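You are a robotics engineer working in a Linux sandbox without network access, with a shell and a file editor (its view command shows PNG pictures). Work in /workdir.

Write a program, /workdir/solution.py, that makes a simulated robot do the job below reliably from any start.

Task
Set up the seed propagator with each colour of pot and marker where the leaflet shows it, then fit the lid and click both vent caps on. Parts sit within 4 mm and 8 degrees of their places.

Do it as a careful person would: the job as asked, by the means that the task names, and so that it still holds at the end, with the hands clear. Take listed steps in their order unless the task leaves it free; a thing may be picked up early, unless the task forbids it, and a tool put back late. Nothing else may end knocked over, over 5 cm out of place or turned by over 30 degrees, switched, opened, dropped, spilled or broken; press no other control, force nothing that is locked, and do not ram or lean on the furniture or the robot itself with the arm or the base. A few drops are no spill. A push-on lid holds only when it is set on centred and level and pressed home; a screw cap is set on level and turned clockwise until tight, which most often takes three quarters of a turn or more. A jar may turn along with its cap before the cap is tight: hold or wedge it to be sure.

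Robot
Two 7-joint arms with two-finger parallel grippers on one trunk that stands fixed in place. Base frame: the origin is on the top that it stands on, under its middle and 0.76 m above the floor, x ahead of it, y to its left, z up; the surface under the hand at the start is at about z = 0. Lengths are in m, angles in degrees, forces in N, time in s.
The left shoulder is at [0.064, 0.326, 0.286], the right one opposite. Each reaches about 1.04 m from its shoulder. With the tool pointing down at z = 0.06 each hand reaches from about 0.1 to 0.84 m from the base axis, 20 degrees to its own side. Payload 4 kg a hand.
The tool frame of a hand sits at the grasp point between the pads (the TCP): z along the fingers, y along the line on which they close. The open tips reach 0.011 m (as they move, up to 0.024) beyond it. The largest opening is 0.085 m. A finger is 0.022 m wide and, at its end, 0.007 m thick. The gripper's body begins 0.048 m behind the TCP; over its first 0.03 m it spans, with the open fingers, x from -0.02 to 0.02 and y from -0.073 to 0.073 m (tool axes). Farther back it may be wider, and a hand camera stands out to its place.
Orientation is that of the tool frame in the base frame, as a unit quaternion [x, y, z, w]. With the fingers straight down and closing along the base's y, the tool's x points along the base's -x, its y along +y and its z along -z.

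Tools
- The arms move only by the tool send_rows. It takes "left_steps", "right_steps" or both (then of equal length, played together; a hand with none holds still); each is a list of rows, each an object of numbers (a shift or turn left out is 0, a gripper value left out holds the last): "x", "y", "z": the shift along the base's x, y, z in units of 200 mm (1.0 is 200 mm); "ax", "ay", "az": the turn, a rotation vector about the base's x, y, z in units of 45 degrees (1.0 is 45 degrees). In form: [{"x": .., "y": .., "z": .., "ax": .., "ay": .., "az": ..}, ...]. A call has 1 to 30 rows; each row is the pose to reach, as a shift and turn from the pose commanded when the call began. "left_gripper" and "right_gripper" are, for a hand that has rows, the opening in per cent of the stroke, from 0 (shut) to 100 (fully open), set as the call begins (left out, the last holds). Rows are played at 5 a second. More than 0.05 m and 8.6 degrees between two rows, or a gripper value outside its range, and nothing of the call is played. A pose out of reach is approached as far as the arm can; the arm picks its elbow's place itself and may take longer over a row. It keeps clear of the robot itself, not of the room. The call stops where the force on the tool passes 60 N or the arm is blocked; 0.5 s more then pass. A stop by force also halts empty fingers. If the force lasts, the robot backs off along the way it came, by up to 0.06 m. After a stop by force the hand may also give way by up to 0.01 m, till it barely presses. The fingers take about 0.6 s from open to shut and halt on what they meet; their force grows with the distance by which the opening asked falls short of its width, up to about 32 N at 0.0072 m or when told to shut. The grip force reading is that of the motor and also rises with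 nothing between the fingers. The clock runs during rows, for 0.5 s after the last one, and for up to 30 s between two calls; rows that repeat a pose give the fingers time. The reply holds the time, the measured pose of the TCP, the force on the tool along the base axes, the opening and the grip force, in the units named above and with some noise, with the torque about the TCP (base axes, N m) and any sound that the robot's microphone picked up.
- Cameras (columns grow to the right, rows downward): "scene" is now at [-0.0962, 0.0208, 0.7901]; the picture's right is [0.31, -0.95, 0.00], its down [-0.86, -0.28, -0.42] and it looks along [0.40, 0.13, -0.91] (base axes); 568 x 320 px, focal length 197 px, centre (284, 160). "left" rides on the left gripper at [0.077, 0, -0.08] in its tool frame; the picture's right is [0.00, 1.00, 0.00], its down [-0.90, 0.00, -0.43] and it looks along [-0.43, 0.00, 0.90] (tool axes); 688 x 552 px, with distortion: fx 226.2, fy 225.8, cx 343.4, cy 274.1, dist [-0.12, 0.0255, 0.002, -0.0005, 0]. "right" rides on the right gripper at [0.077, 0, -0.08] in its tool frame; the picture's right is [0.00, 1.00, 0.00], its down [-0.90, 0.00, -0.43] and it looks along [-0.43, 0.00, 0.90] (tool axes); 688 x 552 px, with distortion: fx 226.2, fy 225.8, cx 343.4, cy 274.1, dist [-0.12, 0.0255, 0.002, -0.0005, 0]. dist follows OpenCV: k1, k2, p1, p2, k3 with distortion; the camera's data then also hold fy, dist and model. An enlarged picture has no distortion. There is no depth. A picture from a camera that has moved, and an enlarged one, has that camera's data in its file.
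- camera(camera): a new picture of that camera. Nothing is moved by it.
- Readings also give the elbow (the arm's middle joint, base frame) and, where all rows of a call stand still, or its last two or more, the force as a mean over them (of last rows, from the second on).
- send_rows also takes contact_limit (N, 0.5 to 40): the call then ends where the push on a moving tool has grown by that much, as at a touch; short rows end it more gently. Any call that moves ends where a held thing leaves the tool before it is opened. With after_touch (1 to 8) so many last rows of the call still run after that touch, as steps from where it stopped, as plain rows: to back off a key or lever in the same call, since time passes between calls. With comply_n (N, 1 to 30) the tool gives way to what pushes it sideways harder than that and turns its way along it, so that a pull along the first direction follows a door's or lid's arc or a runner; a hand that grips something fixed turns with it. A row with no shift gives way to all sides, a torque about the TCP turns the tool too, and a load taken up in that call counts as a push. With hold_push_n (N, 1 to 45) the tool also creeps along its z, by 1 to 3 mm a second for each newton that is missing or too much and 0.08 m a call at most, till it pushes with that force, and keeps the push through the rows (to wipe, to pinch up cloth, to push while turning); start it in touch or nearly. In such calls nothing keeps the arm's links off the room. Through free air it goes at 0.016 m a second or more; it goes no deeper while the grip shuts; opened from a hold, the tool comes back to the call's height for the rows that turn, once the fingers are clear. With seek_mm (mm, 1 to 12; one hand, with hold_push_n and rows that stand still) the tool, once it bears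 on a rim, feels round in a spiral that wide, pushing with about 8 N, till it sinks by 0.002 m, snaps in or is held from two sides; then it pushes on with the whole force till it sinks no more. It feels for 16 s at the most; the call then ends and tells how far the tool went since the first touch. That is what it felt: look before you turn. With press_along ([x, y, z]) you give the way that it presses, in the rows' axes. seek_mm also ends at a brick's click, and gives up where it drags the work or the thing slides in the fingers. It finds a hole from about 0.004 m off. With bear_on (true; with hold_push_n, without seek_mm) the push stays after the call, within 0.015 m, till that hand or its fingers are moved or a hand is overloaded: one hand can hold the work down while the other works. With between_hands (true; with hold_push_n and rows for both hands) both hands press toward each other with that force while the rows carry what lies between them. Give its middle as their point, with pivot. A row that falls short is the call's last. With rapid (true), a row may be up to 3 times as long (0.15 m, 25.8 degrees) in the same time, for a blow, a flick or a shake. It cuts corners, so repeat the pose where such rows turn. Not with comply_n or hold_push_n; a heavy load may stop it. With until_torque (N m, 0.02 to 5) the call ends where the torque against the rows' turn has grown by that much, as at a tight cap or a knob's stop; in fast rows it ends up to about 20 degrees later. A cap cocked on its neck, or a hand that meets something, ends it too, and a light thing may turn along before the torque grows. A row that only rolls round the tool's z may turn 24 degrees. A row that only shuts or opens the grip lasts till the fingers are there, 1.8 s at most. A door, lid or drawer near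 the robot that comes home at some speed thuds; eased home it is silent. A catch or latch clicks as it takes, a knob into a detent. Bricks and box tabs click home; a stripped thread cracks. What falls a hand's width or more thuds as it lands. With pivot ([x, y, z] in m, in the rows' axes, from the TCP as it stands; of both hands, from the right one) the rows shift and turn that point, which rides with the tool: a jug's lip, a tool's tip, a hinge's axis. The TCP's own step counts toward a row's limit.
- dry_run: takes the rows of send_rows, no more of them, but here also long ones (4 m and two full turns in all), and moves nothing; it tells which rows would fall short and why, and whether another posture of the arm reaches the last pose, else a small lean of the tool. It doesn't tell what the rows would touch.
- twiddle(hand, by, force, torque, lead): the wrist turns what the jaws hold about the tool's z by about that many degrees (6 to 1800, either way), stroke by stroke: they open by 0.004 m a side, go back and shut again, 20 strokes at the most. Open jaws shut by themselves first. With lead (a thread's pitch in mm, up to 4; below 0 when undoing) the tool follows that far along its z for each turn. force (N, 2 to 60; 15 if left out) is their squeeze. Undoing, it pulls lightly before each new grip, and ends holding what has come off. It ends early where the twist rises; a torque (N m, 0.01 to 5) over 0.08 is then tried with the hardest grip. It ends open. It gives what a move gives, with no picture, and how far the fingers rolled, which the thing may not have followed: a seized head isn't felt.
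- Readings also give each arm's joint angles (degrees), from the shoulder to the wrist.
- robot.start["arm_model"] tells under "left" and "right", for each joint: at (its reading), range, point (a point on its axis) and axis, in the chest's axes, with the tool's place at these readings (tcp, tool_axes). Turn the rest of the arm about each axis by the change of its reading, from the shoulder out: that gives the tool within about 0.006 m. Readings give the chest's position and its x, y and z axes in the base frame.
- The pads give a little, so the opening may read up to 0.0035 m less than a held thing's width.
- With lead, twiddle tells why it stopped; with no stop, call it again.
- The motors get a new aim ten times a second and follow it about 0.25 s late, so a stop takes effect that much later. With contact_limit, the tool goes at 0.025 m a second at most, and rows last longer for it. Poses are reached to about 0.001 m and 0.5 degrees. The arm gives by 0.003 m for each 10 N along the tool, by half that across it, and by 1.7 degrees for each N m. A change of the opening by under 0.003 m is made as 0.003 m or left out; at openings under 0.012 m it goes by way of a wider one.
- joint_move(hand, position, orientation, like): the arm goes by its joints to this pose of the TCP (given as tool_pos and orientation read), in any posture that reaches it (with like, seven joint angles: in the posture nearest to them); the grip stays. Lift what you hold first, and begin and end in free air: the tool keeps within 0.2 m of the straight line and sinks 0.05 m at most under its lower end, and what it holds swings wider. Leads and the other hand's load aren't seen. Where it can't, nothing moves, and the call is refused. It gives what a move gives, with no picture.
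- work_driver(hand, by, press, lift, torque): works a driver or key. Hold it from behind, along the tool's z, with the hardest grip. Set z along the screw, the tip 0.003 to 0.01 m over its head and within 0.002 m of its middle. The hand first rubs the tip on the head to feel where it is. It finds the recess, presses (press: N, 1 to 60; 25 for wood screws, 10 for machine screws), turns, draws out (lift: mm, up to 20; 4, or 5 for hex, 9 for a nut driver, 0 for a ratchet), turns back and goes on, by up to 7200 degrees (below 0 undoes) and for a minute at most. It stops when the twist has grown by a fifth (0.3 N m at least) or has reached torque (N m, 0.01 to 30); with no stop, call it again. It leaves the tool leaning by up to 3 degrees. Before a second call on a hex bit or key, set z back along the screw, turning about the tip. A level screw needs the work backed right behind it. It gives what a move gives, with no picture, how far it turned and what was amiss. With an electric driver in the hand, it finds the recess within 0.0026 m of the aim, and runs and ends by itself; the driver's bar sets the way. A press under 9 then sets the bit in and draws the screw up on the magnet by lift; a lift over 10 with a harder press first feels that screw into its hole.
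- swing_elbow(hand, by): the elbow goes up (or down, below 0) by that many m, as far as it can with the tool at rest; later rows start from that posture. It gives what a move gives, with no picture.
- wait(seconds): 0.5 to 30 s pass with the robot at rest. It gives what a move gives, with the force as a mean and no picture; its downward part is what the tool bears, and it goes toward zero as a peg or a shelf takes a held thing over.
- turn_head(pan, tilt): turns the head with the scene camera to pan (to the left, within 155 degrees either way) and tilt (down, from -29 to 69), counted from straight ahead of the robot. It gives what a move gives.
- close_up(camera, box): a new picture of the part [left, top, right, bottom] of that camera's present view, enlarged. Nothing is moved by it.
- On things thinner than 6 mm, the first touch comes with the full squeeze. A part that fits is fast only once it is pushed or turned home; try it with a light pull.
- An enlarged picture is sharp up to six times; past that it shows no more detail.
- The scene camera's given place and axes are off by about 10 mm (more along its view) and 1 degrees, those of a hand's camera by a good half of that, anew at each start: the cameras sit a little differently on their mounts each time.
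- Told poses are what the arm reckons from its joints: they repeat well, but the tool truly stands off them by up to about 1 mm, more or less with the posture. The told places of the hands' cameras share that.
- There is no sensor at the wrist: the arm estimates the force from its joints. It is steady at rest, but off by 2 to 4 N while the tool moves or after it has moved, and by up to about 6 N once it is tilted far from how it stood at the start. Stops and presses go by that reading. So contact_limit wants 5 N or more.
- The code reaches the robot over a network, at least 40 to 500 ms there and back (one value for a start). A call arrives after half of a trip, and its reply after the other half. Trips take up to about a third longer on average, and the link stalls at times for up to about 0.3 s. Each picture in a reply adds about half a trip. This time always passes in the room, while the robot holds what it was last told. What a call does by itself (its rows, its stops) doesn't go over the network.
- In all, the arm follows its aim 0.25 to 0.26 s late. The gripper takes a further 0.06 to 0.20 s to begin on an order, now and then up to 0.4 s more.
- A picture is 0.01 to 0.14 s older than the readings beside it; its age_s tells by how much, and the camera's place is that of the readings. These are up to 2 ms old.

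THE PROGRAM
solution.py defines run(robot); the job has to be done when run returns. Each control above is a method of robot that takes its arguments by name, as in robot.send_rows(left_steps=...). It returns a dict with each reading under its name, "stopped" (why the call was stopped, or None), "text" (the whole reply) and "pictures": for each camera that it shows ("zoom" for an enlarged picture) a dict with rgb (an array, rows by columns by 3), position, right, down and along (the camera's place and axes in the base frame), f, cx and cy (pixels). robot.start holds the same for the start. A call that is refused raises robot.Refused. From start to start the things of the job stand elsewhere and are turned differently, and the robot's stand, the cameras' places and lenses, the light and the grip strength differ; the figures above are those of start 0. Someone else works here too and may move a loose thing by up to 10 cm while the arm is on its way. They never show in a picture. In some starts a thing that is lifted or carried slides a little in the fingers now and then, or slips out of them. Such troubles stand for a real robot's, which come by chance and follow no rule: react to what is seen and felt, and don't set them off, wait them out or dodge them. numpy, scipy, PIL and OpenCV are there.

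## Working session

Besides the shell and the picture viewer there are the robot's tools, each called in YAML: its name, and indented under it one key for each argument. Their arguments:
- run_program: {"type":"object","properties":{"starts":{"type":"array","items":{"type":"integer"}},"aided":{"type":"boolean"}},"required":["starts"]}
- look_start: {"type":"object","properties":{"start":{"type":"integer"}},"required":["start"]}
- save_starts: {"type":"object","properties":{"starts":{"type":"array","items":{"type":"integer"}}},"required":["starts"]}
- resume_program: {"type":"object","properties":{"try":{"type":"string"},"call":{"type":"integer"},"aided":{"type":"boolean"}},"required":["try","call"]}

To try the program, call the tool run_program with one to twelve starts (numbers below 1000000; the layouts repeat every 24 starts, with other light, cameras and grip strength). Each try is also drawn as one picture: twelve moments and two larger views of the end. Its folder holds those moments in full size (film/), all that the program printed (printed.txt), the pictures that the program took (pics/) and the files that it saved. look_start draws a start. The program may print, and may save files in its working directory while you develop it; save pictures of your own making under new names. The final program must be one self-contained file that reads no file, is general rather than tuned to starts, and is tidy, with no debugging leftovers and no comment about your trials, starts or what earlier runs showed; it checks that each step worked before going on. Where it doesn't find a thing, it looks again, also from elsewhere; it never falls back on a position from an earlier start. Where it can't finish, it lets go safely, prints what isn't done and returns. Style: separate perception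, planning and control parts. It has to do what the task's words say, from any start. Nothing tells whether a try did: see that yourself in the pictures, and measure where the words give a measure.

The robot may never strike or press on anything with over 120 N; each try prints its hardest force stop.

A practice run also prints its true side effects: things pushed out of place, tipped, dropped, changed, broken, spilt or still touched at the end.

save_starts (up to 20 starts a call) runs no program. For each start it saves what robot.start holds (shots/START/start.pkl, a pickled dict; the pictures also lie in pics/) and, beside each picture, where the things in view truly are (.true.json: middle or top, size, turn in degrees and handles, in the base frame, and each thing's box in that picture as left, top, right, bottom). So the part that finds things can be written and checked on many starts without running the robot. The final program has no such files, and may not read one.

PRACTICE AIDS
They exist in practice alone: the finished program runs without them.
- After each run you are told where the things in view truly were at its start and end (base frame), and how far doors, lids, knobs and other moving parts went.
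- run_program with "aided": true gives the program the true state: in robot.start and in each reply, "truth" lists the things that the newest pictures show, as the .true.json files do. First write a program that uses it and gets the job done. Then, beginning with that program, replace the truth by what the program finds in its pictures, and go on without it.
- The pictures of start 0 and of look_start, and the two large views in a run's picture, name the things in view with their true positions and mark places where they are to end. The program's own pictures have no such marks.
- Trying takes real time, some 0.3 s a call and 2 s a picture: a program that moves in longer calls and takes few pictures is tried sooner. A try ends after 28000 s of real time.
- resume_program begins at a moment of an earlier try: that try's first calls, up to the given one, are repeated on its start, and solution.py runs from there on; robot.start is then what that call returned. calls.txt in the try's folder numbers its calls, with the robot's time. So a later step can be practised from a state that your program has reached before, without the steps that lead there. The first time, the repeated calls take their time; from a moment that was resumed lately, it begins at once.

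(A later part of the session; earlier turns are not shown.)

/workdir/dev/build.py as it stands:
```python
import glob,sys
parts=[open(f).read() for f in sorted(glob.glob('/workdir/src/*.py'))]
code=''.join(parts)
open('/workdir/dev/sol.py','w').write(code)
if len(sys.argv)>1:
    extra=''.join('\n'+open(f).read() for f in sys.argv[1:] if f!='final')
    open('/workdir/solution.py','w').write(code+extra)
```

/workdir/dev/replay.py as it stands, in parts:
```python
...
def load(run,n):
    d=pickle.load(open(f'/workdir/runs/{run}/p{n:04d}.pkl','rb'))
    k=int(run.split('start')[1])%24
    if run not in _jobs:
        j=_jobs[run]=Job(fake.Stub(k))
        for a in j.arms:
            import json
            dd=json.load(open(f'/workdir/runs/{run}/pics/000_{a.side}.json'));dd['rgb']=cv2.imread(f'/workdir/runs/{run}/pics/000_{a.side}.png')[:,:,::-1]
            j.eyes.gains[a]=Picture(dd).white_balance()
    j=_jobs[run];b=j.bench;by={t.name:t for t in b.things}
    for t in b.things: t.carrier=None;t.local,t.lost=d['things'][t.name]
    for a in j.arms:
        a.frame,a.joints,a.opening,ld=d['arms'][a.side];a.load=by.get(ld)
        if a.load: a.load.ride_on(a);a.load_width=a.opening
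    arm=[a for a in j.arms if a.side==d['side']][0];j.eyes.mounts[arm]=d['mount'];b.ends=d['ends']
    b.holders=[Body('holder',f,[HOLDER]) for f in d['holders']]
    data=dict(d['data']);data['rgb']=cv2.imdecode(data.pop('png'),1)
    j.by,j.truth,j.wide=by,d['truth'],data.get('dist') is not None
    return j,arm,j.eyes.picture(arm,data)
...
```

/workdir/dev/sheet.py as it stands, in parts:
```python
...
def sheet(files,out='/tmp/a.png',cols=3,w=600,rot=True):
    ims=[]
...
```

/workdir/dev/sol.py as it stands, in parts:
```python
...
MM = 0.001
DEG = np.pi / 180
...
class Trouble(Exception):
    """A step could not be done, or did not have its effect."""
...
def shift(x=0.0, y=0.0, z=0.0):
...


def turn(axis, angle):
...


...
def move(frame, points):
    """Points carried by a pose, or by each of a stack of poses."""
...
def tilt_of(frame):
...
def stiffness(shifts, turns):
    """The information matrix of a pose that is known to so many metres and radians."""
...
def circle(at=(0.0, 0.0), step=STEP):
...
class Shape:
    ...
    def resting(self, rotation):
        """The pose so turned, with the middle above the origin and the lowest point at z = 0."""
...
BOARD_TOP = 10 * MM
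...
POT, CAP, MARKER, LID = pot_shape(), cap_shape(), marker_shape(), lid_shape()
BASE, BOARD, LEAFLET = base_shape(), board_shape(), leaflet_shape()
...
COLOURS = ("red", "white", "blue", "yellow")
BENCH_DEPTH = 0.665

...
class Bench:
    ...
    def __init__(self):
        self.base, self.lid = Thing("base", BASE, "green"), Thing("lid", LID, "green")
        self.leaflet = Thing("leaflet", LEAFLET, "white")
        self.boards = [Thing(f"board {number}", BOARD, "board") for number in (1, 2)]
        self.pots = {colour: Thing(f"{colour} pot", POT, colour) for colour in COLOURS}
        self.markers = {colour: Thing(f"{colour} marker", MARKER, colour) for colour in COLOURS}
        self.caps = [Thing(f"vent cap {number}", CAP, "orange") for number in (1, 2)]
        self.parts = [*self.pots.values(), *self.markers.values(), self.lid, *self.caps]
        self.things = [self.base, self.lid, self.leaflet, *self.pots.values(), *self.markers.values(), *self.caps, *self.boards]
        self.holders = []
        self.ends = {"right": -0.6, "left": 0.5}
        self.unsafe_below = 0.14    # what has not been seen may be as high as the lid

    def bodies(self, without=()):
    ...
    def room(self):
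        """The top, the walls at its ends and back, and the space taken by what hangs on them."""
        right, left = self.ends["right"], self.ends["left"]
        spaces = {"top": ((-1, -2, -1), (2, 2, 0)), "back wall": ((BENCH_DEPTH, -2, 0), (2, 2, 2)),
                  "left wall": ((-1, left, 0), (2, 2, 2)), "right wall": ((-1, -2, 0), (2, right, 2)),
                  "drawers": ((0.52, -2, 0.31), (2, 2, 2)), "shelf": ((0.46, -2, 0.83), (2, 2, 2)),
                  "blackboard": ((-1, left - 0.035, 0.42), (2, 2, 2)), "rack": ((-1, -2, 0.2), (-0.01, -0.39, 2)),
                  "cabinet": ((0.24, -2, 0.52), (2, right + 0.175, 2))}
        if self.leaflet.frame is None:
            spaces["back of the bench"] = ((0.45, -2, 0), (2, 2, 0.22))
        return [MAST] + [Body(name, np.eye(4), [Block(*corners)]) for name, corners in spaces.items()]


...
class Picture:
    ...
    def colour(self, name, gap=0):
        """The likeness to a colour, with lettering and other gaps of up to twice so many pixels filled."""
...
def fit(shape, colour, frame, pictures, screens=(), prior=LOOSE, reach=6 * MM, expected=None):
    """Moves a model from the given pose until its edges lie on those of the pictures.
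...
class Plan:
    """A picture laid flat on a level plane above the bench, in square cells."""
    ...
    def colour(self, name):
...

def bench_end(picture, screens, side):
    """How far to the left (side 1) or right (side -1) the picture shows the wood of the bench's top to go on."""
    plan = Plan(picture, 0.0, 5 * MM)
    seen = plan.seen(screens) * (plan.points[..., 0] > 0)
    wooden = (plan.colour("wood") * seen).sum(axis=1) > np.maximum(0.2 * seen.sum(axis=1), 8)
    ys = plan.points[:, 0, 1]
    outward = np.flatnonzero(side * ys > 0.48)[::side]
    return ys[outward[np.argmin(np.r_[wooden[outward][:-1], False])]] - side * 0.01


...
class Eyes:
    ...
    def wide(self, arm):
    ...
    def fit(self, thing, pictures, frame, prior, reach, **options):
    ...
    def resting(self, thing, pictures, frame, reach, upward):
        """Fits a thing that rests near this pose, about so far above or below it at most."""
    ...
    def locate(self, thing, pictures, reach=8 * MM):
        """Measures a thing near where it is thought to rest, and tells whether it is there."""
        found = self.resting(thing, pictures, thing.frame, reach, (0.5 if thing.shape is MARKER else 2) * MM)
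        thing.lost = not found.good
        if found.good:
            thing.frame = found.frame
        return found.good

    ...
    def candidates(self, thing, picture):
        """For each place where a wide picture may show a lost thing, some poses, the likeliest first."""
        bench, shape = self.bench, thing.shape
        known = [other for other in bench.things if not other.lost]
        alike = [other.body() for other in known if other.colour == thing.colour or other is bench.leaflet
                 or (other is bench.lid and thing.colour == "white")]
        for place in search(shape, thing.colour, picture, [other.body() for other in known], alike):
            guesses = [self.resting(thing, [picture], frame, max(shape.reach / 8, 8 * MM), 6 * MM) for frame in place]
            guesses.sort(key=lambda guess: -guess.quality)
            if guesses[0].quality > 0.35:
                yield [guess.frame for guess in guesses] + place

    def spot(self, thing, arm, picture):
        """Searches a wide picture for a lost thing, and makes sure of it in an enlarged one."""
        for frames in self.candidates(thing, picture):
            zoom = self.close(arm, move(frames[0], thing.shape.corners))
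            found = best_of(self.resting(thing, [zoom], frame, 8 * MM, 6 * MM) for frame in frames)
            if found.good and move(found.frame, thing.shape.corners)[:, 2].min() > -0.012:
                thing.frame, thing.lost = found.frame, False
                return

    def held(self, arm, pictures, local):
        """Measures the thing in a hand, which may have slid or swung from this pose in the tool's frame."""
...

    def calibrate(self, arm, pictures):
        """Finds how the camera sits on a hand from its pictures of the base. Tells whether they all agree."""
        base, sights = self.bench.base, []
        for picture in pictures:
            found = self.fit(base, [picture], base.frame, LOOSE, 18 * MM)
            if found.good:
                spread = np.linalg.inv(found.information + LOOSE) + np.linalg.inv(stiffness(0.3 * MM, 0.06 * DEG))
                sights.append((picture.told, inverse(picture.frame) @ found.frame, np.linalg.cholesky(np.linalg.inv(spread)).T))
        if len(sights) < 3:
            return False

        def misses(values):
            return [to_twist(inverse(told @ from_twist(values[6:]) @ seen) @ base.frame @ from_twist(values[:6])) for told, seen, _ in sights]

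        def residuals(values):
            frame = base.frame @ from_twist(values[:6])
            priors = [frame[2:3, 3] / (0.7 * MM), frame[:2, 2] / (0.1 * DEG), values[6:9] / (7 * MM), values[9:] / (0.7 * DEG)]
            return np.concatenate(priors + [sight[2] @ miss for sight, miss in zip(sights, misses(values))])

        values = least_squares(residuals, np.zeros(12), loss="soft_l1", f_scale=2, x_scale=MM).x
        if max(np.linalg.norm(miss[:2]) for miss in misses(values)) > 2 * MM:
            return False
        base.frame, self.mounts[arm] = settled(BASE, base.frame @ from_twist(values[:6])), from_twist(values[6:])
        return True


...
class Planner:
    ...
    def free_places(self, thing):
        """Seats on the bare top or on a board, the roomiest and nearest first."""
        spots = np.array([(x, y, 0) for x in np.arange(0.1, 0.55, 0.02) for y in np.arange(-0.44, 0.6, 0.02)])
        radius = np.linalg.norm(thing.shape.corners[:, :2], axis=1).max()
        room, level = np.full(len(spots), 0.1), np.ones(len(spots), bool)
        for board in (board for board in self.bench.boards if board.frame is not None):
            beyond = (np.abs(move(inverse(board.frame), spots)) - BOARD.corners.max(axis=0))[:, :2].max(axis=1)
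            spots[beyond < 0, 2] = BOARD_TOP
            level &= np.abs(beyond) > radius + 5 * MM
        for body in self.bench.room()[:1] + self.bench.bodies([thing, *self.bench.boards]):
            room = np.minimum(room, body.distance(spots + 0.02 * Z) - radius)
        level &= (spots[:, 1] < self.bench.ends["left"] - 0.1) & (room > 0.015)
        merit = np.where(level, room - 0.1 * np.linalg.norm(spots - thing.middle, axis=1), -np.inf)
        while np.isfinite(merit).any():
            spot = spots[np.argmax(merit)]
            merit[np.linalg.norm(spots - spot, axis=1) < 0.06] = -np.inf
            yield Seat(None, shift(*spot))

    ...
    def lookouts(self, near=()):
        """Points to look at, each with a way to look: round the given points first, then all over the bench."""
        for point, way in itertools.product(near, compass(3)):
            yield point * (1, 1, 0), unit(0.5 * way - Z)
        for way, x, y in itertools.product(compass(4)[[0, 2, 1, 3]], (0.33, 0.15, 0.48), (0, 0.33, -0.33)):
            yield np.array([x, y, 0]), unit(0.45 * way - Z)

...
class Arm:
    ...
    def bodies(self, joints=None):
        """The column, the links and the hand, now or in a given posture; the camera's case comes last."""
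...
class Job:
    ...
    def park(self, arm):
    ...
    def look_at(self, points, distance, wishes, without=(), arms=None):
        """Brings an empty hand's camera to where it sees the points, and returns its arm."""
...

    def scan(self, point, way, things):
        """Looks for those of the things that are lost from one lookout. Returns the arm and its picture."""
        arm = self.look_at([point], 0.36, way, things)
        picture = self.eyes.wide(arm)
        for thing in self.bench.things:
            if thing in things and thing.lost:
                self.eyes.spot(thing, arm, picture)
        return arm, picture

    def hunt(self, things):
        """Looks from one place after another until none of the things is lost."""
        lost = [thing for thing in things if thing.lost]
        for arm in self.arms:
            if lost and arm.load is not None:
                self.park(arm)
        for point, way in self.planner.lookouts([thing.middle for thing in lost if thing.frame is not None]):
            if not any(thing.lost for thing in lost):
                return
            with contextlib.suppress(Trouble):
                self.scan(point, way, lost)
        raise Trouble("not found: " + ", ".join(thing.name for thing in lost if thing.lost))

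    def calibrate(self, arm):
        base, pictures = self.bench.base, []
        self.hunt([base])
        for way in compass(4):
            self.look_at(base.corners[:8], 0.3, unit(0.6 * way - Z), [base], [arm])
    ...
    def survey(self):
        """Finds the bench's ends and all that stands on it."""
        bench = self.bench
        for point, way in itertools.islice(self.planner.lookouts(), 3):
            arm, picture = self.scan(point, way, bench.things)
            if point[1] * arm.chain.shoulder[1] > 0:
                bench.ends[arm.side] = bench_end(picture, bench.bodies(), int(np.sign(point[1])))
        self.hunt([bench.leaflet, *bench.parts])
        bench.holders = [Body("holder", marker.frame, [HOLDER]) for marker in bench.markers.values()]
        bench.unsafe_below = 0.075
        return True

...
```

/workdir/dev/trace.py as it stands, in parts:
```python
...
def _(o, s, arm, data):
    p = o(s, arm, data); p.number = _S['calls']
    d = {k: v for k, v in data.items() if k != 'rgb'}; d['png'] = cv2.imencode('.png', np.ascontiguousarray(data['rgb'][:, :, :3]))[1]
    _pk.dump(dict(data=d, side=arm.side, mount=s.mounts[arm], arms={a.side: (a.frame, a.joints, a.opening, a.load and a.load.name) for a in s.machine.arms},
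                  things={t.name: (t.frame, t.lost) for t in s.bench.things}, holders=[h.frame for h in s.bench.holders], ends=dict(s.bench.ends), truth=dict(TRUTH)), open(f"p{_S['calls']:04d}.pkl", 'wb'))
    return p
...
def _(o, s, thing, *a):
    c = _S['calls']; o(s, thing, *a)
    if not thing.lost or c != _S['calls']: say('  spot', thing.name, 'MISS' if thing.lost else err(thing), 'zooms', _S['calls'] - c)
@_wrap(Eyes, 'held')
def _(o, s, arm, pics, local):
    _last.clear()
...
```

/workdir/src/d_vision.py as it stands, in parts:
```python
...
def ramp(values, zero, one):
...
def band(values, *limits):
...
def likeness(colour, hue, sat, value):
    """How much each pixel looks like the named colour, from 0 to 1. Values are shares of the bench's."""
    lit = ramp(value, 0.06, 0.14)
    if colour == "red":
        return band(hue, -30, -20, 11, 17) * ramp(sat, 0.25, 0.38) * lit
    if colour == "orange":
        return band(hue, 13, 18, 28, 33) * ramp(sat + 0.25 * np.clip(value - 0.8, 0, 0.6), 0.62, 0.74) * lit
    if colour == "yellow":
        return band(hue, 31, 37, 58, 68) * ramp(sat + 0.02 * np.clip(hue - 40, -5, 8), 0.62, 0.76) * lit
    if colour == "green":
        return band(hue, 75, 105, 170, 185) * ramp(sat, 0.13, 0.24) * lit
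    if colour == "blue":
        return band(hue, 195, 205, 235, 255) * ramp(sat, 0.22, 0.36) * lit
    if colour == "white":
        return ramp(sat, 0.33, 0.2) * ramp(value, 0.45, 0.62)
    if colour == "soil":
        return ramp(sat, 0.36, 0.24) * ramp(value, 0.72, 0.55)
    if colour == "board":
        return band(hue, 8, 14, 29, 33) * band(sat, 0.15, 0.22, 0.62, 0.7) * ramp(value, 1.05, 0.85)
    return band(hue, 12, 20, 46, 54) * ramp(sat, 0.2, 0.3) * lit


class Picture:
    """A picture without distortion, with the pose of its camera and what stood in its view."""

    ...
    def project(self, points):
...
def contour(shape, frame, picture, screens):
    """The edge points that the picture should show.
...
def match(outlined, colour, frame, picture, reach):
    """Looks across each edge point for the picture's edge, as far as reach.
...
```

```bash
cd /workdir; python3 - <<'E'
p='src/d_vision.py';s=open(p).read()
a=s.index('    if colour == "red":');b=s.index('class Picture')
s=s[:a]+'''    if colour == "red":
        return band(hue, -30, -20, 13, 19) * ramp(sat, 0.25, 0.4) * lit
    if colour == "orange":
        return band(hue, 15, 19, 28, 32) * ramp(sat + 0.25 * np.clip(value - 0.8, 0, 0.6), 0.62, 0.74) * lit
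    if colour == "yellow":
        return band(hue, 32, 37, 58, 68) * ramp(sat + 0.02 * np.clip(hue - 40, -5, 8), 0.58, 0.72) * lit
    if colour == "green":
        return band(hue, 75, 105, 170, 185) * ramp(sat, 0.13, 0.24) * lit
    if colour == "blue":
        return band(hue, 195, 205, 235, 255) * ramp(sat, 0.18, 0.32) * lit
    if colour == "white":
        return ramp(sat, 0.43, 0.27) * ramp(value, 0.43, 0.56)
    if colour == "soil":
        return ramp(sat, 0.36, 0.26) * ramp(value, 0.64, 0.5)
    if colour == "board":
        return band(hue, 19, 24, 29.7, 31.7) * band(sat, 0.2, 0.3, 0.6, 0.68) * lit
    return band(hue, 19, 24, 38, 43) * ramp(sat, 0.25, 0.35) * lit


'''+s[b:]
open(p,'w').write(s)
E
python3 dev/build.py; time python3 dev/t_wide.py 010
```

```text
010_start25 48 base vis 0.95 d 0.58 n1 rank [] err -1.0 q 0.00 tilt 0/0
010_start25 84 leaflet vis 0.38 d 0.53 n2 rank [] err -1.0 q 0.00 tilt 0/27
010_start29 63 base vis 0.31 d 0.54 n0 rank [] err -1.0 q 0.00 tilt 0/0
010_start29 94 yellow marker vis 0.86 d 0.54 n3 rank [2] err 6.3 q 0.38 tilt 0/0
010_start29 101 white marker vis 0.79 d 0.38 n3 rank [1] err 4.7 q 0.68 tilt 8/0
010_start29 107 lid vis 0.47 d 0.32 n0 rank [] err -1.0 q 0.00 tilt 0/0
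010_start29 107 red marker vis 0.83 d 0.49 n2 rank [1] err 6.6 q 0.55 tilt 0/0
010_start29 107 board 1 vis 0.35 d 0.49 n0 rank [] err -1.0 q 0.00 tilt 0/0
010_start37 54 base vis 1.00 d 0.51 n1 rank [] err -1.0 q 0.00 tilt 0/0
010_start37 54 blue marker vis 1.00 d 0.34 n3 rank [1] err 3.5 q 0.85 tilt 0/0
010_start37 62 base vis 0.73 d 0.45 n1 rank [] err -1.0 q 0.00 tilt 0/0
010_start37 62 board 2 vis 0.31 d 0.35 n0 rank [] err -1.0 q 0.00 tilt 0/0
010_start37 97 red marker vis 1.00 d 0.38 n2 rank [1] err 3.0 q 0.89 tilt 0/0
010_start37 97 blue marker vis 1.00 d 0.38 n2 rank [1] err 5.5 q 0.90 tilt 0/0
010_start46 32 board 2 vis 0.32 d 0.44 n1 rank [] err -1.0 q 0.00 tilt 0/0
010_start46 56 white marker vis 1.00 d 0.40 n3 rank [1] err 10.5 q 0.63 tilt 0/0
010_start46 56 yellow marker vis 1.00 d 0.37 n3 rank [1] err 5.1 q 0.67 tilt 0/0
010_start46 61 leaflet vis 0.54 d 0.45 n3 rank [] err -1.0 q 0.00 tilt 0/27
010_start46 84 base vis 0.45 d 0.48 n0 rank [] err -1.0 q 0.00 tilt 0/0
010_start46 89 board 1 vis 0.49 d 0.43 n1 rank [] err -1.0 q 0.00 tilt 0/0
base 21 found 0.76 false 0.38 time 2.28
lid 13 found 0.92 false 0.00 time 1.05
leaflet 14 found 0.86 false 1.29 time 0.79
pot 54 found 1.00 false 0.17 time 1.49
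marker 58 found 1.00 false 1.22 time 0.90
vent  29 found 1.00 false 0.55 time 0.26
board 20 found 0.80 false 0.20 time 1.79
real	2m18.358s
user	4m15.854s
sys	0m1.240s
```

```bash
cd /workdir; python3 - <<'E'
def sub(p,*pairs):
    s=open(p).read()
    for a,b in zip(pairs[::2],pairs[1::2]):
        assert s.count(a)==1,(p,a,s.count(a))
        s=s.replace(a,b)
    open(p,'w').write(s)
open('dev/ed.py','w').write('''def sub(p,*pairs):
    p='/workdir/'+p;s=open(p).read()
    for a,b in zip(pairs[::2],pairs[1::2]):
        assert s.count(a)==1,(p,a,s.count(a))
        s=s.replace(a,b)
    open(p,'w').write(s)
def between(p,start,end,new):
    p='/workdir/'+p;s=open(p).read();assert s.count(start)==1,(start,s.count(start));a=s.index(start);b=s.index(end,a+1) if end else len(s)
    open(p,'w').write(s[:a]+new+s[b:])
''')
import sys;sys.path.insert(0,'dev')
from ed import *
between('src/e_search.py','def bench_end','INKS =','''def bench_end(picture, screens):
    """How far to the left the picture shows the wood of the bench's top to go on."""
    plan = Plan(picture, 0.0, 5 * MM)
    seen = plan.seen(screens) * (plan.points[..., 0] > 0)
    wooden = (plan.colour("wood") * seen).sum(axis=1) > np.maximum(0.2 * seen.sum(axis=1), 8)
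    ys = plan.points[:, 0, 1]
    outward = np.flatnonzero((ys > 0.5) & (ys < 0.72))
    return ys[outward[np.argmin(np.r_[wooden[outward][:-1], False])]] - 0.01


''')
sub('src/c_things.py','BENCH_DEPTH = 0.665','BENCH_DEPTH, BENCH_LENGTH = 0.665, 1.29',
 'self.ends = {"right": -0.6, "left": 0.5}','self.ends = (-0.6, 0.5)     # to the right and left; the nearest that they can be, until they are seen',
 'right, left = self.ends["right"], self.ends["left"]','right, left = self.ends')
sub('src/g_planning.py','self.bench.ends["left"]','self.bench.ends[1]',
 '(0.33, 0.15, 0.48), (0, 0.33, -0.33))','(0.3, 0.14, 0.47), (0.33, 0, -0.33))')
sub('src/f_eyes.py','(0.5 if thing.shape is MARKER else 2) * MM','2 * MM',
'''            guesses = [self.resting(''','''            if shape is BASE:
                place += [frame @ turn(Z, np.pi) for frame in place[:2]]
            if shape.round and tilt_of(np.array(place)).min() > 0:
                place.append(shift(*move(place[0], shape.middle)[:2], BOARD_TOP / 2))
            guesses = [self.resting(''')
between('src/i_job.py','    def scan(','    def calibrate','''    def scan(self, point, way, things):
        """Looks for those of the things that are lost from one lookout, and returns the picture taken there."""
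        arm = self.look_at([point], 0.36, way, things)
        picture = self.eyes.wide(arm)
        lost = [thing for thing in self.bench.things if thing in things and thing.lost]
        found = [self.eyes.spot(thing, arm, picture) for thing in lost]
        for index, thing in enumerate(lost):
            if thing.lost and any(found[index:]):
                self.eyes.spot(thing, arm, picture)
        return picture

    def hunt(self, things, skip=0):
        """Looks from one lookout after another, but for the first few, until none of the things is lost."""
        lost = [thing for thing in things if thing.lost]
        for arm in self.arms:
            if lost and arm.load is not None:
                self.park(arm)
        lookouts = self.planner.lookouts([thing.middle for thing in lost if thing.frame is not None])
        for point, way in itertools.islice(lookouts, skip, None):
            if any(thing.lost for thing in lost):
                with contextlib.suppress(Trouble):
                    self.scan(point, way, lost)
        if any(thing.lost for thing in lost):
            raise Trouble("not found: " + ", ".join(thing.name for thing in lost if thing.lost))

''')
between('src/i_job.py','        for point, way in itertools.islice(self.planner.lookouts(), 3):','        bench.holders','''        pictures = [self.scan(point, way, bench.things) for point, way in itertools.islice(self.planner.lookouts(), 3)]
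        left = bench_end(pictures[0], bench.bodies())
        bench.ends = (left - BENCH_LENGTH, left)
        self.hunt([bench.leaflet, *bench.parts], skip=3)
''')
sub('src/f_eyes.py','''                thing.frame, thing.lost = found.frame, False
                return
''','''                thing.frame, thing.lost = found.frame, False
                return True
        return False
''','and makes sure of it in an enlarged one."""','and makes sure of it in an enlarged one. Tells whether it is found."""')
sub('dev/trace.py',"c = _S['calls']; o(s, thing, *a)\n","c = _S['calls']; r = o(s, thing, *a)\n","'zooms', _S['calls'] - c)\n","'zooms', _S['calls'] - c)\n    return r\n","ends=dict(s.bench.ends)","ends=s.bench.ends")
sub('dev/replay.py',"b.ends=d['ends']","b.ends=d['ends'] if isinstance(d['ends'],tuple) else (d['ends']['right'],d['ends']['left'])")
E
python3 dev/build.py dev/trace.py; python3 -m pyflakes dev/sol.py 2>/dev/null; python3 -c "import ast;ast.parse(open('solution.py').read())"
```

```text
(no output)
```

run_program:
  starts: [24,25,29,36]
  aided: true

```text
start 24: the program ran to its end; ended at 370 s after 211 calls; force stops 0; side effects: none; picture: runs/011_start24/film.png
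truly, at the start (base frame, m): propagator base middle [0.284, 0.05, 0.017], turned -93.0 degrees; yellow seed pot middle [0.326, 0.499, 0.027], turned 79.0 degrees; lettuce plant marker middle [0.4, 0.284, 0.05], turned -90.0 degrees; blue seed pot middle [0.492, 0.32, 0.027], turned -71.0 degrees; kale plant marker middle [0.4, 0.408, 0.05], turned -90.0 degrees; white seed pot middle [0.167, 0.412, 0.037], turned -88.0 degrees; leek plant marker middle [0.4, 0.222, 0.05], turned -90.0 degrees; red seed pot middle [0.34, 0.297, 0.037], turned 35.0 degrees; pea plant marker middle [0.4, 0.346, 0.05], turned -90.0 degrees; propagator lid middle [0.276, -0.226, 0.074], turned -88.0 degrees; vent cap middle [0.147, 0.233, 0.018], turned -15.0 degrees; vent cap middle [0.269, 0.199, 0.018], turned 114.0 degrees; cosmos drawer middle [0.603, 0.434, 0.376], slid to 0.0 (shut 0.0, open 0.1); marigold drawer middle [0.603, 0.291, 0.376], slid to 0.0 (shut 0.0, open 0.1); sorrel drawer middle [0.603, 0.005, 0.376], slid to 0.0 (shut 0.0, open 0.1); leaflet middle [0.555, 0.025, 0.133], turned -88.0 degrees
truly, at the end (base frame, m): propagator base middle [0.284, 0.05, 0.017], turned -93.0 degrees; yellow seed pot middle [0.361, 0.09, 0.043], turned -58.0 degrees; lettuce plant marker middle [0.4, 0.284, 0.05], turned -90.0 degrees; blue seed pot middle [0.356, 0.003, 0.043], turned -149.0 degrees; kale plant marker middle [0.4, 0.408, 0.05], turned -90.0 degrees; white seed pot middle [0.167, 0.412, 0.037], turned -88.0 degrees; leek plant marker middle [0.4, 0.222, 0.05], turned -90.0 degrees; red seed pot middle [0.34, 0.297, 0.037], turned 35.0 degrees; pea plant marker middle [0.4, 0.346, 0.05], turned -90.0 degrees; propagator lid middle [0.276, -0.226, 0.074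], turned -88.0 degrees; vent cap middle [0.147, 0.233, 0.018], turned -15.0 degrees; vent cap middle [0.269, 0.199, 0.018], turned 114.0 degrees; marigold drawer middle [0.603, 0.291, 0.376], slid to 0.0 (shut 0.0, open 0.1); seed pot board middle [0.285, 0.315, 0.012], turned -90.0 degrees; cosmos drawer middle [0.603, 0.434, 0.376], slid to 0.0 (shut 0.0, open 0.1); lid board middle [0.276, -0.226, 0.005], turned -88.0 degrees
truly, parts that move: cosmos drawer slides from 0 (shut) to 100 (open) mm: 0 at the start, 0 to 0 on the way, 0 at the end; marigold drawer slides from 0 (shut) to 100 (open) mm: 0 at the start, 0 to 0 on the way, 0 at the end; sorrel drawer slides from 0 (shut) to 100 (open) mm: 0 at the start, 0 to 0 on the way, 0 at the end; fennel drawer slides from 0 (shut) to 100 (open) mm: 0 at the start, 0 to 0 on the way, 0 at the end
te pot']
[155 273s 287r] scan [167.1 411.9   0. ] [-0.2  0.4 -0.9] ['white pot']
[158 276s 296r]   spot white pot err [-0.  -0.1 -0.4] tilt 0.0/0 zooms 1
[158 276s 296r] take white pot to base [253.   96.2  16.1]
[161 284s 301r]   locate white pot True q0.69 n248 err [-0.1 -0.   0.1] tilt 0.0/0
[164 289s 305r]   locate white pot False q0.54 n249 err [-0.1 -0.4  0. ] tilt 0.0/0
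Trying again: the white pot has moved.
[166 292s 306r] scan [166.9 412.    0. ] [ 0.4  0.  -0.9] ['white pot']
[166 292s 307r] scan [166.9 412.    0. ] [-0.2  0.4 -0.9] ['white pot']
[169 295s 316r]   spot white pot err [-0.3 -0.2  0.1] tilt 0.0/0 zooms 1
[169 295s 316r] take white pot to base [253.   96.2  16.1]
[172 303s 320r]   locate white pot True q0.67 n247 err [ 0.1 -0.1  0.3] tilt 0.0/0
[175 308s 324r]   locate white pot False q0.51 n249 err [ 0.1 -0.4  0.1] tilt 0.0/0
Trying again: the white pot has moved.
[177 311s 326r] scan [167.1 411.9   0. ] [ 0.4  0.  -0.9] ['white pot']
[177 311s 327r] scan [167.1 411.9   0. ] [-0.2  0.4 -0.9] ['white pot']
[180 314s 335r]   spot white pot err [-0.2 -0.3 -0. ] tilt 0.0/0 zooms 1
[180 314s 336r] take white pot to base [253.   96.2  16.1]
[183 322s 340r]   locate white pot True q0.75 n218 err [ 0.1 -0.3 -0.1] tilt 0.0/0
[186 327s 344r]   locate white pot False q0.52 n250 err [ 0.  -0.2  0.1] tilt 0.0/0
Trying again: the white pot has moved.
[188 330s 346r] scan [167.1 411.7   0. ] [ 0.4  0.  -0.9] ['white pot']
[188 330s 346r] scan [167.1 411.7   0. ] [-0.2  0.4 -0.9] ['white pot']
[191 333s 354r]   spot white pot err [-0.2 -0.  -0.2] tilt 0.0/0 zooms 1
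[191 333s 355r] take white pot to base [253.   96.2  16.1]
[194 341s 359r]   locate white pot True q0.69 n248 err [-0.2 -0.3  0.1] tilt 0.0/0
[197 346s 363r]   locate white pot False q0.51 n249 err [ 0.  -0.3  0. ] tilt 0.0/0
Trying again: the white pot has moved.
[199 348s 365r] scan [166.8 411.7   0. ] [ 0.4  0.  -0.9] ['white pot']
[199 348s 365r] scan [166.8 411.7   0. ] [-0.2  0.4 -0.9] ['white pot']
[202 352s 374r]   spot white pot err [-0.3 -0.1 -0.2] tilt 0.0/0 zooms 1
[202 352s 375r] take white pot to base [253.   96.2  16.1]
[205 360s 379r]   locate white pot True q0.66 n247 err [-0.2 -0.3  0.2] tilt 0.0/0
[208 365s 382r]   locate white pot False q0.51 n251 err [-0.3 -0.3  0.3] tilt 0.0/0
Trying again: the white pot has moved.
Stopped: a step failed again and again.
Not done: red pot, white pot, red marker, white marker, blue marker, yellow marker, lid, vent cap 1, vent cap 2.

start 25: the program ran to its end; ended at 277 s after 141 calls; force stops 0; side effects: none; picture: runs/011_start25/film.png
truly, at the start (base frame, m): propagator base middle [0.238, -0.109, 0.017], turned 85.0 degrees; yellow seed pot middle [0.344, 0.277, 0.037], turned -172.0 degrees; lettuce plant marker middle [0.391, 0.141, 0.05], turned -90.0 degrees; blue seed pot middle [0.186, 0.332, 0.027], turned -156.0 degrees; kale plant marker middle [0.39, 0.265, 0.05], turned -90.0 degrees; white seed pot middle [0.142, 0.141, 0.037], turned 34.0 degrees; leek plant marker middle [0.392, 0.079, 0.05], turned -90.0 degrees; red seed pot middle [0.319, 0.172, 0.037], turned -123.0 degrees; pea plant marker middle [0.391, 0.203, 0.05], turned -90.0 degrees; propagator lid middle [0.26, -0.351, 0.074], turned 88.0 degrees; vent cap middle [0.342, 0.051, 0.018], turned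 174.0 degrees; vent cap middle [0.121, 0.058, 0.016], turned 117.0 degrees; marigold drawer middle [0.603, 0.141, 0.376], slid to 0.0 (shut 0.0, open 0.1); sorrel drawer middle [0.603, -0.145, 0.376], slid to 0.0 (shut 0.0, open 0.1); cosmos drawer middle [0.603, 0.284, 0.376], slid to 0.0 (shut 0.0, open 0.1); fennel drawer middle [0.603, -0.002, 0.376], slid to 0.0 (shut 0.0, open 0.1)
truly, at the end (base frame, m): propagator base middle [0.238, -0.109, 0.017], turned 85.0 degrees; yellow seed pot middle [0.16, -0.146, 0.043], turned 60.0 degrees; lettuce plant marker middle [0.391, 0.141, 0.05], turned -90.0 degrees; blue seed pot middle [0.19, 0.357, 0.026], turned 180.0 degrees; kale plant marker middle [0.39, 0.265, 0.05], turned -90.0 degrees; white seed pot middle [0.142, 0.141, 0.037], turned 34.0 degrees; leek plant marker middle [0.392, 0.079, 0.05], turned -90.0 degrees; red seed pot middle [0.319, 0.172, 0.037], turned -123.0 degrees; pea plant marker middle [0.391, 0.203, 0.05], turned -90.0 degrees; propagator lid middle [0.26, -0.351, 0.074], turned 88.0 degrees; vent cap middle [0.342, 0.051, 0.018], turned 174.0 degrees; vent cap middle [0.121, 0.058, 0.016], turned 117.0 degrees; lid board middle [0.284, -0.382, 0.005], turned -90.0 degrees; seed pot board middle [0.276, 0.171, 0.012], turned -90.0 degrees; sorrel drawer middle [0.603, -0.145, 0.376], slid to 0.0 (shut 0.0, open 0.1); marigold drawer middle [0.603, 0.141, 0.376], slid to 0.0 (shut 0.0, open 0.1)
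truly, parts that move: marigold drawer slides from 0 (shut) to 100 (open) mm: 0 at the start, 0 to 0 on the way, 0 at the end; sorrel drawer slides from 0 (shut) to 100 (open) mm: 0 at the start, 0 to 0 on the way, 0 at the end; cosmos drawer slides from 0 (shut) to 100 (open) mm: 0 at the start, 0 to 0 on the way, 0 at the end; fennel drawer slides from 0 (shut) to 100 (open) mm: 0 at the start, 0 to 0 on the way, 0 at the end
low', 'blue', 'white', 'red'], ['yellow', 'blue', 'white', 'red']] ends (np.float64(-0.7899999999999987), np.float64(0.5000000000000013))
[91 164s 190r] take yellow pot to base [ 161.4 -145.6   16.3]
[96 174s 198r]   locate yellow pot True q0.88 n226 err [0.3 0.1 0.2] tilt 0.0/0
[99 179s 202r]   locate yellow pot True q0.74 n231 err [ 0.3 -0.2  0.4] tilt 0.0/0
[100 181s 203r]   seize left lean 0 tool tilt 0 open 55.6 N 28.8
[106 189s 212r]   held q0.85 n225 fits 1 change [-0.1 -1.1  0.2  0.  -0.1 -0. ] err [-0.5 -0.   0.7] tilt 0.3/0
[107 189s 213r]   locate base True q0.83 n333 err [ 0.  -0.1  0.5] tilt 0.0/0 yaw 84.3/85.0
[110 194s 218r]   held q0.84 n225 fits 1 change [-0.1 -0.  -0.3 -0.1  0.  -0. ] err [-0.1  0.5 -0. ] tilt 0.3/0
[111 195s 219r]   near [-0.8  0.4 21.9  0.1  0.2  0.1]
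[113 200s 224r]   push 10  [ 0.1 -0.  -0.3  0.1  0.2  0.1] [-0.1, 2.1, 11.0]
[116 203s 228r]   locate yellow pot True q0.98 n183 err [0.1 0.2 0.2] tilt 0.0/0
[116 203s 228r] PLACED yellow pot 0.7 mm 0.0 deg
[116 203s 228r] take blue pot to base [168.8 -58.   16.9]
[122 213s 236r]   locate blue pot True q0.64 n249 err [ 0.1 -0.4  0.1] tilt 0.0/0
[125 218s 240r]   locate blue pot True q0.59 n250 err [-0.  -0.8  0.1] tilt 0.0/0
[126 220s 241r]   seize left lean 30 tool tilt 30 open 55.6 N 28.6
[130 225s 247r]   STOP joint_move stopped (left hand): the held thing left the tool; the commanded pose is now the measured one
Trying again: the blue pot is not between the fingers.
[130 225s 247r] scan [220.  267.6   0. ] [ 0.4  0.  -0.9] ['blue pot']
[131 226s 247r]   TRUTH moved blue pot [0.192, 0.351, 0.03] -> [0.19, 0.357, 0.026] 83
[135 236s 257r]   spot blue pot MISS zooms 1
[135 236s 257r] scan [220.  267.6   0. ] [-0.2  0.4 -0.9] ['blue pot']
[139 242s 264r]   spot blue pot err [ 3.1 -2.9  2.9] tilt 82.6/83 zooms 1
Trying again: there is no way to get hold of the blue pot for its place.
Trying again: there is no way to get hold of the blue pot for its place.
Trying again: there is no way to get hold of the blue pot for its place.
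Trying again: there is no way to get hold of the blue pot for its place.
Trying again: there is no way to get hold of the blue pot for its place.
Trying again: there is no way to get hold of the blue pot for its place.
Trying again: there is no way to get hold of the blue pot for its place.
Stopped: a step failed again and again.
Not done: red pot, white pot, blue pot, red marker, white marker, blue marker, yellow marker, lid, vent cap 1, vent cap 2.

start 29: the program ran to its end; ended at 215 s after 104 calls; force stops 0; side effects: none; picture: runs/011_start29/film.png
truly, at the start (base frame, m): propagator base middle [0.268, 0.108, 0.017], turned -88.0 degrees; yellow seed pot middle [0.296, 0.552, 0.025], turned 17.0 degrees; lettuce plant marker middle [0.4, 0.334, 0.05], turned -90.0 degrees; blue seed pot middle [0.455, 0.365, 0.032], turned 89.0 degrees; kale plant marker middle [0.4, 0.458, 0.05], turned -90.0 degrees; white seed pot middle [0.164, 0.487, 0.037], turned -163.0 degrees; leek plant marker middle [0.4, 0.272, 0.05], turned -90.0 degrees; red seed pot middle [0.334, 0.366, 0.037], turned -83.0 degrees; pea plant marker middle [0.4, 0.396, 0.05], turned -90.0 degrees; propagator lid middle [0.266, -0.169, 0.074], turned -88.0 degrees; vent cap middle [0.337, 0.286, 0.018], turned -162.0 degrees; vent cap middle [0.186, 0.281, 0.018], turned -74.0 degrees; leaflet middle [0.555, 0.062, 0.133], turned -88.0 degrees; seed pot board middle [0.285, 0.365, 0.012], turned -90.0 degrees; lid board middle [0.266, -0.169, 0.005], turned -88.0 degrees
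truly, at the end (base frame, m): propagator base middle [0.268, 0.108, 0.017], turned -88.0 degrees; yellow seed pot middle [0.296, 0.552, 0.025], turned 17.0 degrees; lettuce plant marker middle [0.4, 0.334, 0.05], turned -90.0 degrees; blue seed pot middle [0.455, 0.365, 0.032], turned 89.0 degrees; kale plant marker middle [0.4, 0.458, 0.05], turned -90.0 degrees; white seed pot middle [0.164, 0.487, 0.037], turned -163.0 degrees; leek plant marker middle [0.4, 0.272, 0.05], turned -90.0 degrees; red seed pot middle [0.334, 0.366, 0.037], turned -83.0 degrees; pea plant marker middle [0.4, 0.396, 0.05], turned -90.0 degrees; propagator lid middle [0.266, -0.169, 0.074], turned -88.0 degrees; vent cap middle [0.337, 0.286, 0.018], turned -162.0 degrees; vent cap middle [0.186, 0.281, 0.018], turned -74.0 degrees; yellow t-shirt middle [0.312, -0.465, 0.035], its own corners (two of the hem, then the upper outer ends) [[0.296, -0.511, 0.006], [0.3, -0.446, 0.005], [0.297, -0.379, 0.005], [0.351, -0.526, 0.005]], the middle of its top edge [0.314, -0.417, 0.036], 20% lying open; seed pot board middle [0.285, 0.365, 0.012], turned -90.0 degrees; fennel drawer middle [0.603, 0.198, 0.376], slid to 0.0 (shut 0.0, open 0.1); ironing tub middle [0.3, -0.465, 0.035], turned -90.0 degrees
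truly, parts that move: cosmos drawer slides from 0 (shut) to 100 (open) mm: 0 at the start, 0 to 0 on the way, 0 at the end; fennel drawer slides from 0 (shut) to 100 (open) mm: 0 at the start, 0 to 0 on the way, 0 at the end
80s 99r]   spot blue marker MISS zooms 4
[51 80s 103r]   spot yellow marker MISS zooms 2
[52 80s 104r]   spot vent cap 1 err [-0.3 -0.3  0.2] tilt 0.0/0 zooms 1
[53 80s 106r]   spot vent cap 2 err [-0.2 -0.  -0.2] tilt 0.0/0 zooms 1
[54 80s 110r]   spot board 1 err [-0.1 -1.4 -9.4] tilt 0.0/0 yaw 89.8/-90.0 zooms 1
[55 80s 117r]   spot blue pot MISS zooms 1
[57 80s 121r]   spot red marker MISS zooms 2
[60 80s 127r]   spot white marker MISS zooms 3
[64 80s 133r]   spot blue marker MISS zooms 4
[66 80s 136r]   spot yellow marker MISS zooms 2
[66 80s 136r] scan [300.   0.   0.] [ 0.4  0.  -0.9] ['lid', 'blue pot', 'red marker', 'white marker']
[72 120s 145r]   spot lid err [ 1.7 -0.1 -0.8] tilt 0.0/0 yaw 92.1/-88.0 zooms 1
[73 120s 148r]   spot red marker err [ 1.7  4.1 -2.6] tilt 0.0/0 yaw 90.0/-90.0 zooms 1
[74 120s 152r]   spot white marker err [ 0.2  0.7 -0.6] tilt 0.0/0 yaw 89.9/-90.0 zooms 1
[76 120s 155r]   spot blue marker err [ 2.8  7.6 -4. ] tilt 0.0/0 yaw 90.3/-90.0 zooms 2
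[77 120s 157r]   spot yellow marker err [ 2.   3.6 -2.6] tilt 0.0/0 yaw 90.2/-90.0 zooms 1
[78 120s 161r]   spot blue pot MISS zooms 1
[78 120s 161r] scan [ 300. -330.    0.] [ 0.4  0.  -0.9] ['blue pot', 'board 2']
[83 140s 170r] scan [140. 330.   0.] [ 0.4  0.  -0.9] ['blue pot']
[84 142s 172r] scan [140.   0.   0.] [ 0.4  0.  -0.9] ['blue pot']
[89 153s 181r] scan [ 140. -330.    0.] [ 0.4  0.  -0.9] ['blue pot']
[94 165s 191r] scan [470. 330.   0.] [ 0.4  0.  -0.9] ['blue pot']
[98 172s 199r]   spot blue pot err [ 1.2  0.8 -1.8] tilt 16.4/17 zooms 1
[101 178s 203r] leaflet [['yellow', 'blue', 'white', 'red'], ['yellow', 'blue', 'white', 'red']] ends (np.float64(-0.5949999999999984), np.float64(0.6950000000000016))
Trying again: there is no way to get hold of the yellow pot for its place.
Trying again: there is no way to get hold of the yellow pot for its place.
Trying again: there is no way to get hold of the yellow pot for its place.
Trying again: there is no way to get hold of the yellow pot for its place.
Trying again: there is no way to get hold of the yellow pot for its place.
Trying again: there is no way to get hold of the yellow pot for its place.
Trying again: there is no way to get hold of the yellow pot for its place.
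Trying again: there is no way to get hold of the yellow pot for its place.
Stopped: a step failed again and again.
Not done: red pot, white pot, blue pot, yellow pot, red marker, white marker, blue marker, yellow marker, lid, vent cap 1, vent cap 2.

start 36: the program ran to its end; ended at 304 s after 176 calls; force stops 0; side effects: none; picture: runs/011_start36/film.png
truly, at the start (base frame, m): propagator base middle [0.254, -0.095, 0.017], turned -89.0 degrees; yellow seed pot middle [0.255, 0.279, 0.037], turned -118.0 degrees; lettuce plant marker middle [0.411, 0.127, 0.05], turned -91.0 degrees; blue seed pot middle [0.15, 0.239, 0.037], turned -113.0 degrees; kale plant marker middle [0.413, 0.251, 0.05], turned -91.0 degrees; white seed pot middle [0.125, 0.108, 0.032], turned -113.0 degrees; leek plant marker middle [0.409, 0.065, 0.05], turned -91.0 degrees; red seed pot middle [0.326, 0.15, 0.037], turned -91.0 degrees; pea plant marker middle [0.412, 0.189, 0.05], turned -91.0 degrees; propagator lid middle [0.261, -0.411, 0.074], turned -86.0 degrees; vent cap middle [0.279, 0.072, 0.018], turned 7.0 degrees; vent cap middle [0.229, -0.249, 0.015], turned 107.0 degrees; marigold drawer middle [0.603, 0.142, 0.376], slid to 0.0 (shut 0.0, open 0.1); fennel drawer middle [0.603, -0.001, 0.376], slid to 0.0 (shut 0.0, open 0.1); sorrel drawer middle [0.603, -0.144, 0.376], slid to 0.0 (shut 0.0, open 0.1); cosmos drawer middle [0.603, 0.285, 0.376], slid to 0.0 (shut 0.0, open 0.1)
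truly, at the end (base frame, m): propagator base middle [0.254, -0.095, 0.017], turned -89.0 degrees; yellow seed pot middle [0.326, -0.049, 0.043], turned -162.0 degrees; lettuce plant marker middle [0.411, 0.127, 0.05], turned -91.0 degrees; blue seed pot middle [0.329, -0.138, 0.043], turned -112.0 degrees; kale plant marker middle [0.413, 0.251, 0.05], turned -91.0 degrees; white seed pot middle [0.219, -0.052, 0.043], turned -140.0 degrees; leek plant marker middle [0.409, 0.065, 0.05], turned -91.0 degrees; red seed pot middle [0.221, -0.14, 0.043], turned -120.0 degrees; pea plant marker middle [0.412, 0.189, 0.05], turned -91.0 degrees; propagator lid middle [0.261, -0.411, 0.074], turned -86.0 degrees; vent cap middle [0.279, 0.072, 0.018], turned 7.0 degrees; vent cap middle [0.229, -0.249, 0.015], turned 107.0 degrees; lid board middle [0.283, -0.385, 0.005], turned -86.0 degrees; sorrel drawer middle [0.603, -0.144, 0.376], slid to 0.0 (shut 0.0, open 0.1); marigold drawer middle [0.603, 0.142, 0.376], slid to 0.0 (shut 0.0, open 0.1); seed pot board middle [0.296, 0.16, 0.012], turned -91.0 degrees
truly, parts that move: marigold drawer slides from 0 (shut) to 100 (open) mm: 0 at the start, 0 to 0 on the way, 0 at the end; fennel drawer slides from 0 (shut) to 100 (open) mm: 0 at the start, 0 to 0 on the way, 0 at the end; sorrel drawer slides from 0 (shut) to 100 (open) mm: 0 at the start, 0 to 0 on the way, 0 at the end; cosmos drawer slides from 0 (shut) to 100 (open) mm: 0 at the start, 0 to 0 on the way, 0 at the end

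[133 229s 249r] take white pot to base [217.9 -50.4  17. ]
[136 234s 254r]   locate white pot True q0.79 n241 err [-1.3  0.7 -0.3] tilt 16.7/17
[139 239s 259r]   locate white pot True q0.82 n245 err [-1.1  0.6  0.2] tilt 16.8/17
[140 241s 260r]   seize right lean 15 tool tilt 2 open 55.1 N 36.3
[143 245s 266r]   held q0.68 n221 fits 13 change [ 0.3 -0.6 -0.2  0.2  0.1  0.1] err [-1.6  1.1  0.4] tilt 0.5/1
[144 245s 267r]   locate base True q0.91 n508 err [-1.6  0.2  0.1] tilt 0.0/0 yaw -88.8/-89.0
[147 250s 272r]   held q0.69 n207 fits 13 change [-0.7 -0.3  0.2  0.   0.3  0. ] err [-1.   1.5  0.4] tilt 0.2/0
[148 251s 274r]   near [-0.5 -0.1 22.9  0.   0.3  0.2]
[150 256s 279r]   push 10  [ 0.5 -0.2 -0.1 -0.  -0.2 -0.2] [-2.8, 1.4, 7.6]
[153 259s 283r]   locate white pot True q0.70 n197 err [-1.1  0.5  0.2] tilt 0.0/0
[153 259s 283r] PLACED white pot 0.5 mm 0.0 deg
[153 259s 283r] take red pot to base [ 219.3 -139.5   16.5]
[157 268s 291r]   locate red pot True q0.98 n226 err [-0.3 -0.4 -0.4] tilt 0.0/0
[160 273s 294r]   locate red pot True q0.83 n239 err [-0.1 -0.4 -0.1] tilt 0.0/0
[161 274s 296r]   seize left lean 0 tool tilt 0 open 54.0 N 31.9
[164 279s 302r]   held q0.78 n213 fits 1 change [-0.6  0.1 -0.3 -0.1  0.3 -0. ] err [-1.   0.1 -0.3] tilt 0.4/0
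[165 279s 303r]   locate base True q0.96 n440 err [-0.5 -0.2 -0. ] tilt 0.0/0 yaw -88.8/-89.0
[168 284s 308r]   held q0.71 n210 fits 13 change [-0.1 -0.   0.3 -0.1 -0.1 -0. ] err [-0.7  0.2  0. ] tilt 0.4/0
[169 285s 309r]   near [ 0.6 -0.5 21.8 -0.3 -0.2  0.4]
[171 290s 315r]   push 10  [-0.2 -0.3 -0.5 -0.   0.3 -0.2] [-2.3, 1.3, 9.4]
[174 294s 318r]   locate red pot True q0.94 n189 err [-0.7 -0.1  0.1] tilt 0.0/0
[174 294s 318r] PLACED red pot 0.4 mm 0.0 deg
Trying again: there is no way to get hold of the yellow marker for its place.
Trying again: there is no way to get hold of the yellow marker for its place.
Trying again: there is no way to get hold of the yellow marker for its place.
Trying again: there is no way to get hold of the yellow marker for its place.
Trying again: there is no way to get hold of the yellow marker for its place.
Trying again: there is no way to get hold of the yellow marker for its place.
Trying again: there is no way to get hold of the yellow marker for its place.
Trying again: there is no way to get hold of the yellow marker for its place.
Stopped: a step failed again and again.
Not done: red marker, white marker, blue marker, yellow marker, lid, vent cap 1, vent cap 2.
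```

```bash
cd /workdir; cat > dev/show.py <<'E'
"""show.py run,n,name ... : overlay of the fit (green = matched, red = not) on stored pictures"""
import sys;sys.path.insert(0,'/workdir/dev')
from replay import *
from sheet import sheet
def marked(p,th,frame,screens,s=1.5):
    im=cv2.resize((np.clip(p.rgb[:,:,::-1],0,1)*255).astype(np.uint8),None,fx=s,fy=s,interpolation=cv2.INTER_CUBIC)
    o=contour(th.shape,frame,p,screens)
    if len(o[0])>5:
        _,off,clear,pix=match(o,th.colour,frame,p,.8*MM)
        good=(clear>.3)&(np.abs(off)<max(.45*MM/pix,1)+.3)
        for (u,v),k,c in zip(p.project(move(frame,o[0])),good,clear):
            cv2.circle(im,(int(((u+.5)*s-.5)*16),int(((v+.5)*s-.5)*16)),26,(0,255,0) if k else (255,0,255) if c>.3 else (0,0,255),-1,cv2.LINE_AA,4)
    return cv2.rotate(im,cv2.ROTATE_180)
if __name__=='__main__':
    ims=[]
    for run,n,name in [a.split(',') for a in sys.argv[1:]]:
        j,a,p=load(run,int(n));th=j.by[name];th.lost=False
        f=j.eyes.resting(th,[p],th.frame,5*MM,2*MM) if th.carrier is None else j.eyes.fit(th,[p],th.frame,stiffness(3*MM,4*DEG),5*MM)
        print(run,n,name,round(f.quality,2),f.count,move(f.frame,th.shape.middle)/MM,tilt_of(f.frame)/DEG,j.truth.get(name,{}).get('centre'))
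        ims.append(marked(p,th,f.frame,j.bench.bodies([o for o in j.bench.things if o is th or o.lost])))
    sheet(ims,'/tmp/a.png',min(len(ims),2 if len(ims)<5 else 3),800 if len(ims)<5 else 620)
E
python3 dev/show.py "011_start24,161,white pot" "011_start24,164,white pot" "011_start25,122,blue pot" "011_start25,125,blue pot"
```

```text
011_start24 161 white pot 0.7 249 [166.9 411.9  37.1] 0.0 [0.167, 0.412, 0.037]
011_start24 164 white pot 0.56 250 [166.8 411.5  37. ] 0.0 [0.167, 0.412, 0.037]
011_start25 122 blue pot 0.64 249 [186.1 331.6  27.1] 0.0 [0.186, 0.332, 0.027]
011_start25 125 blue pot 0.59 250 [185.9 331.2  27.1] 0.0 [0.186, 0.332, 0.027]
```

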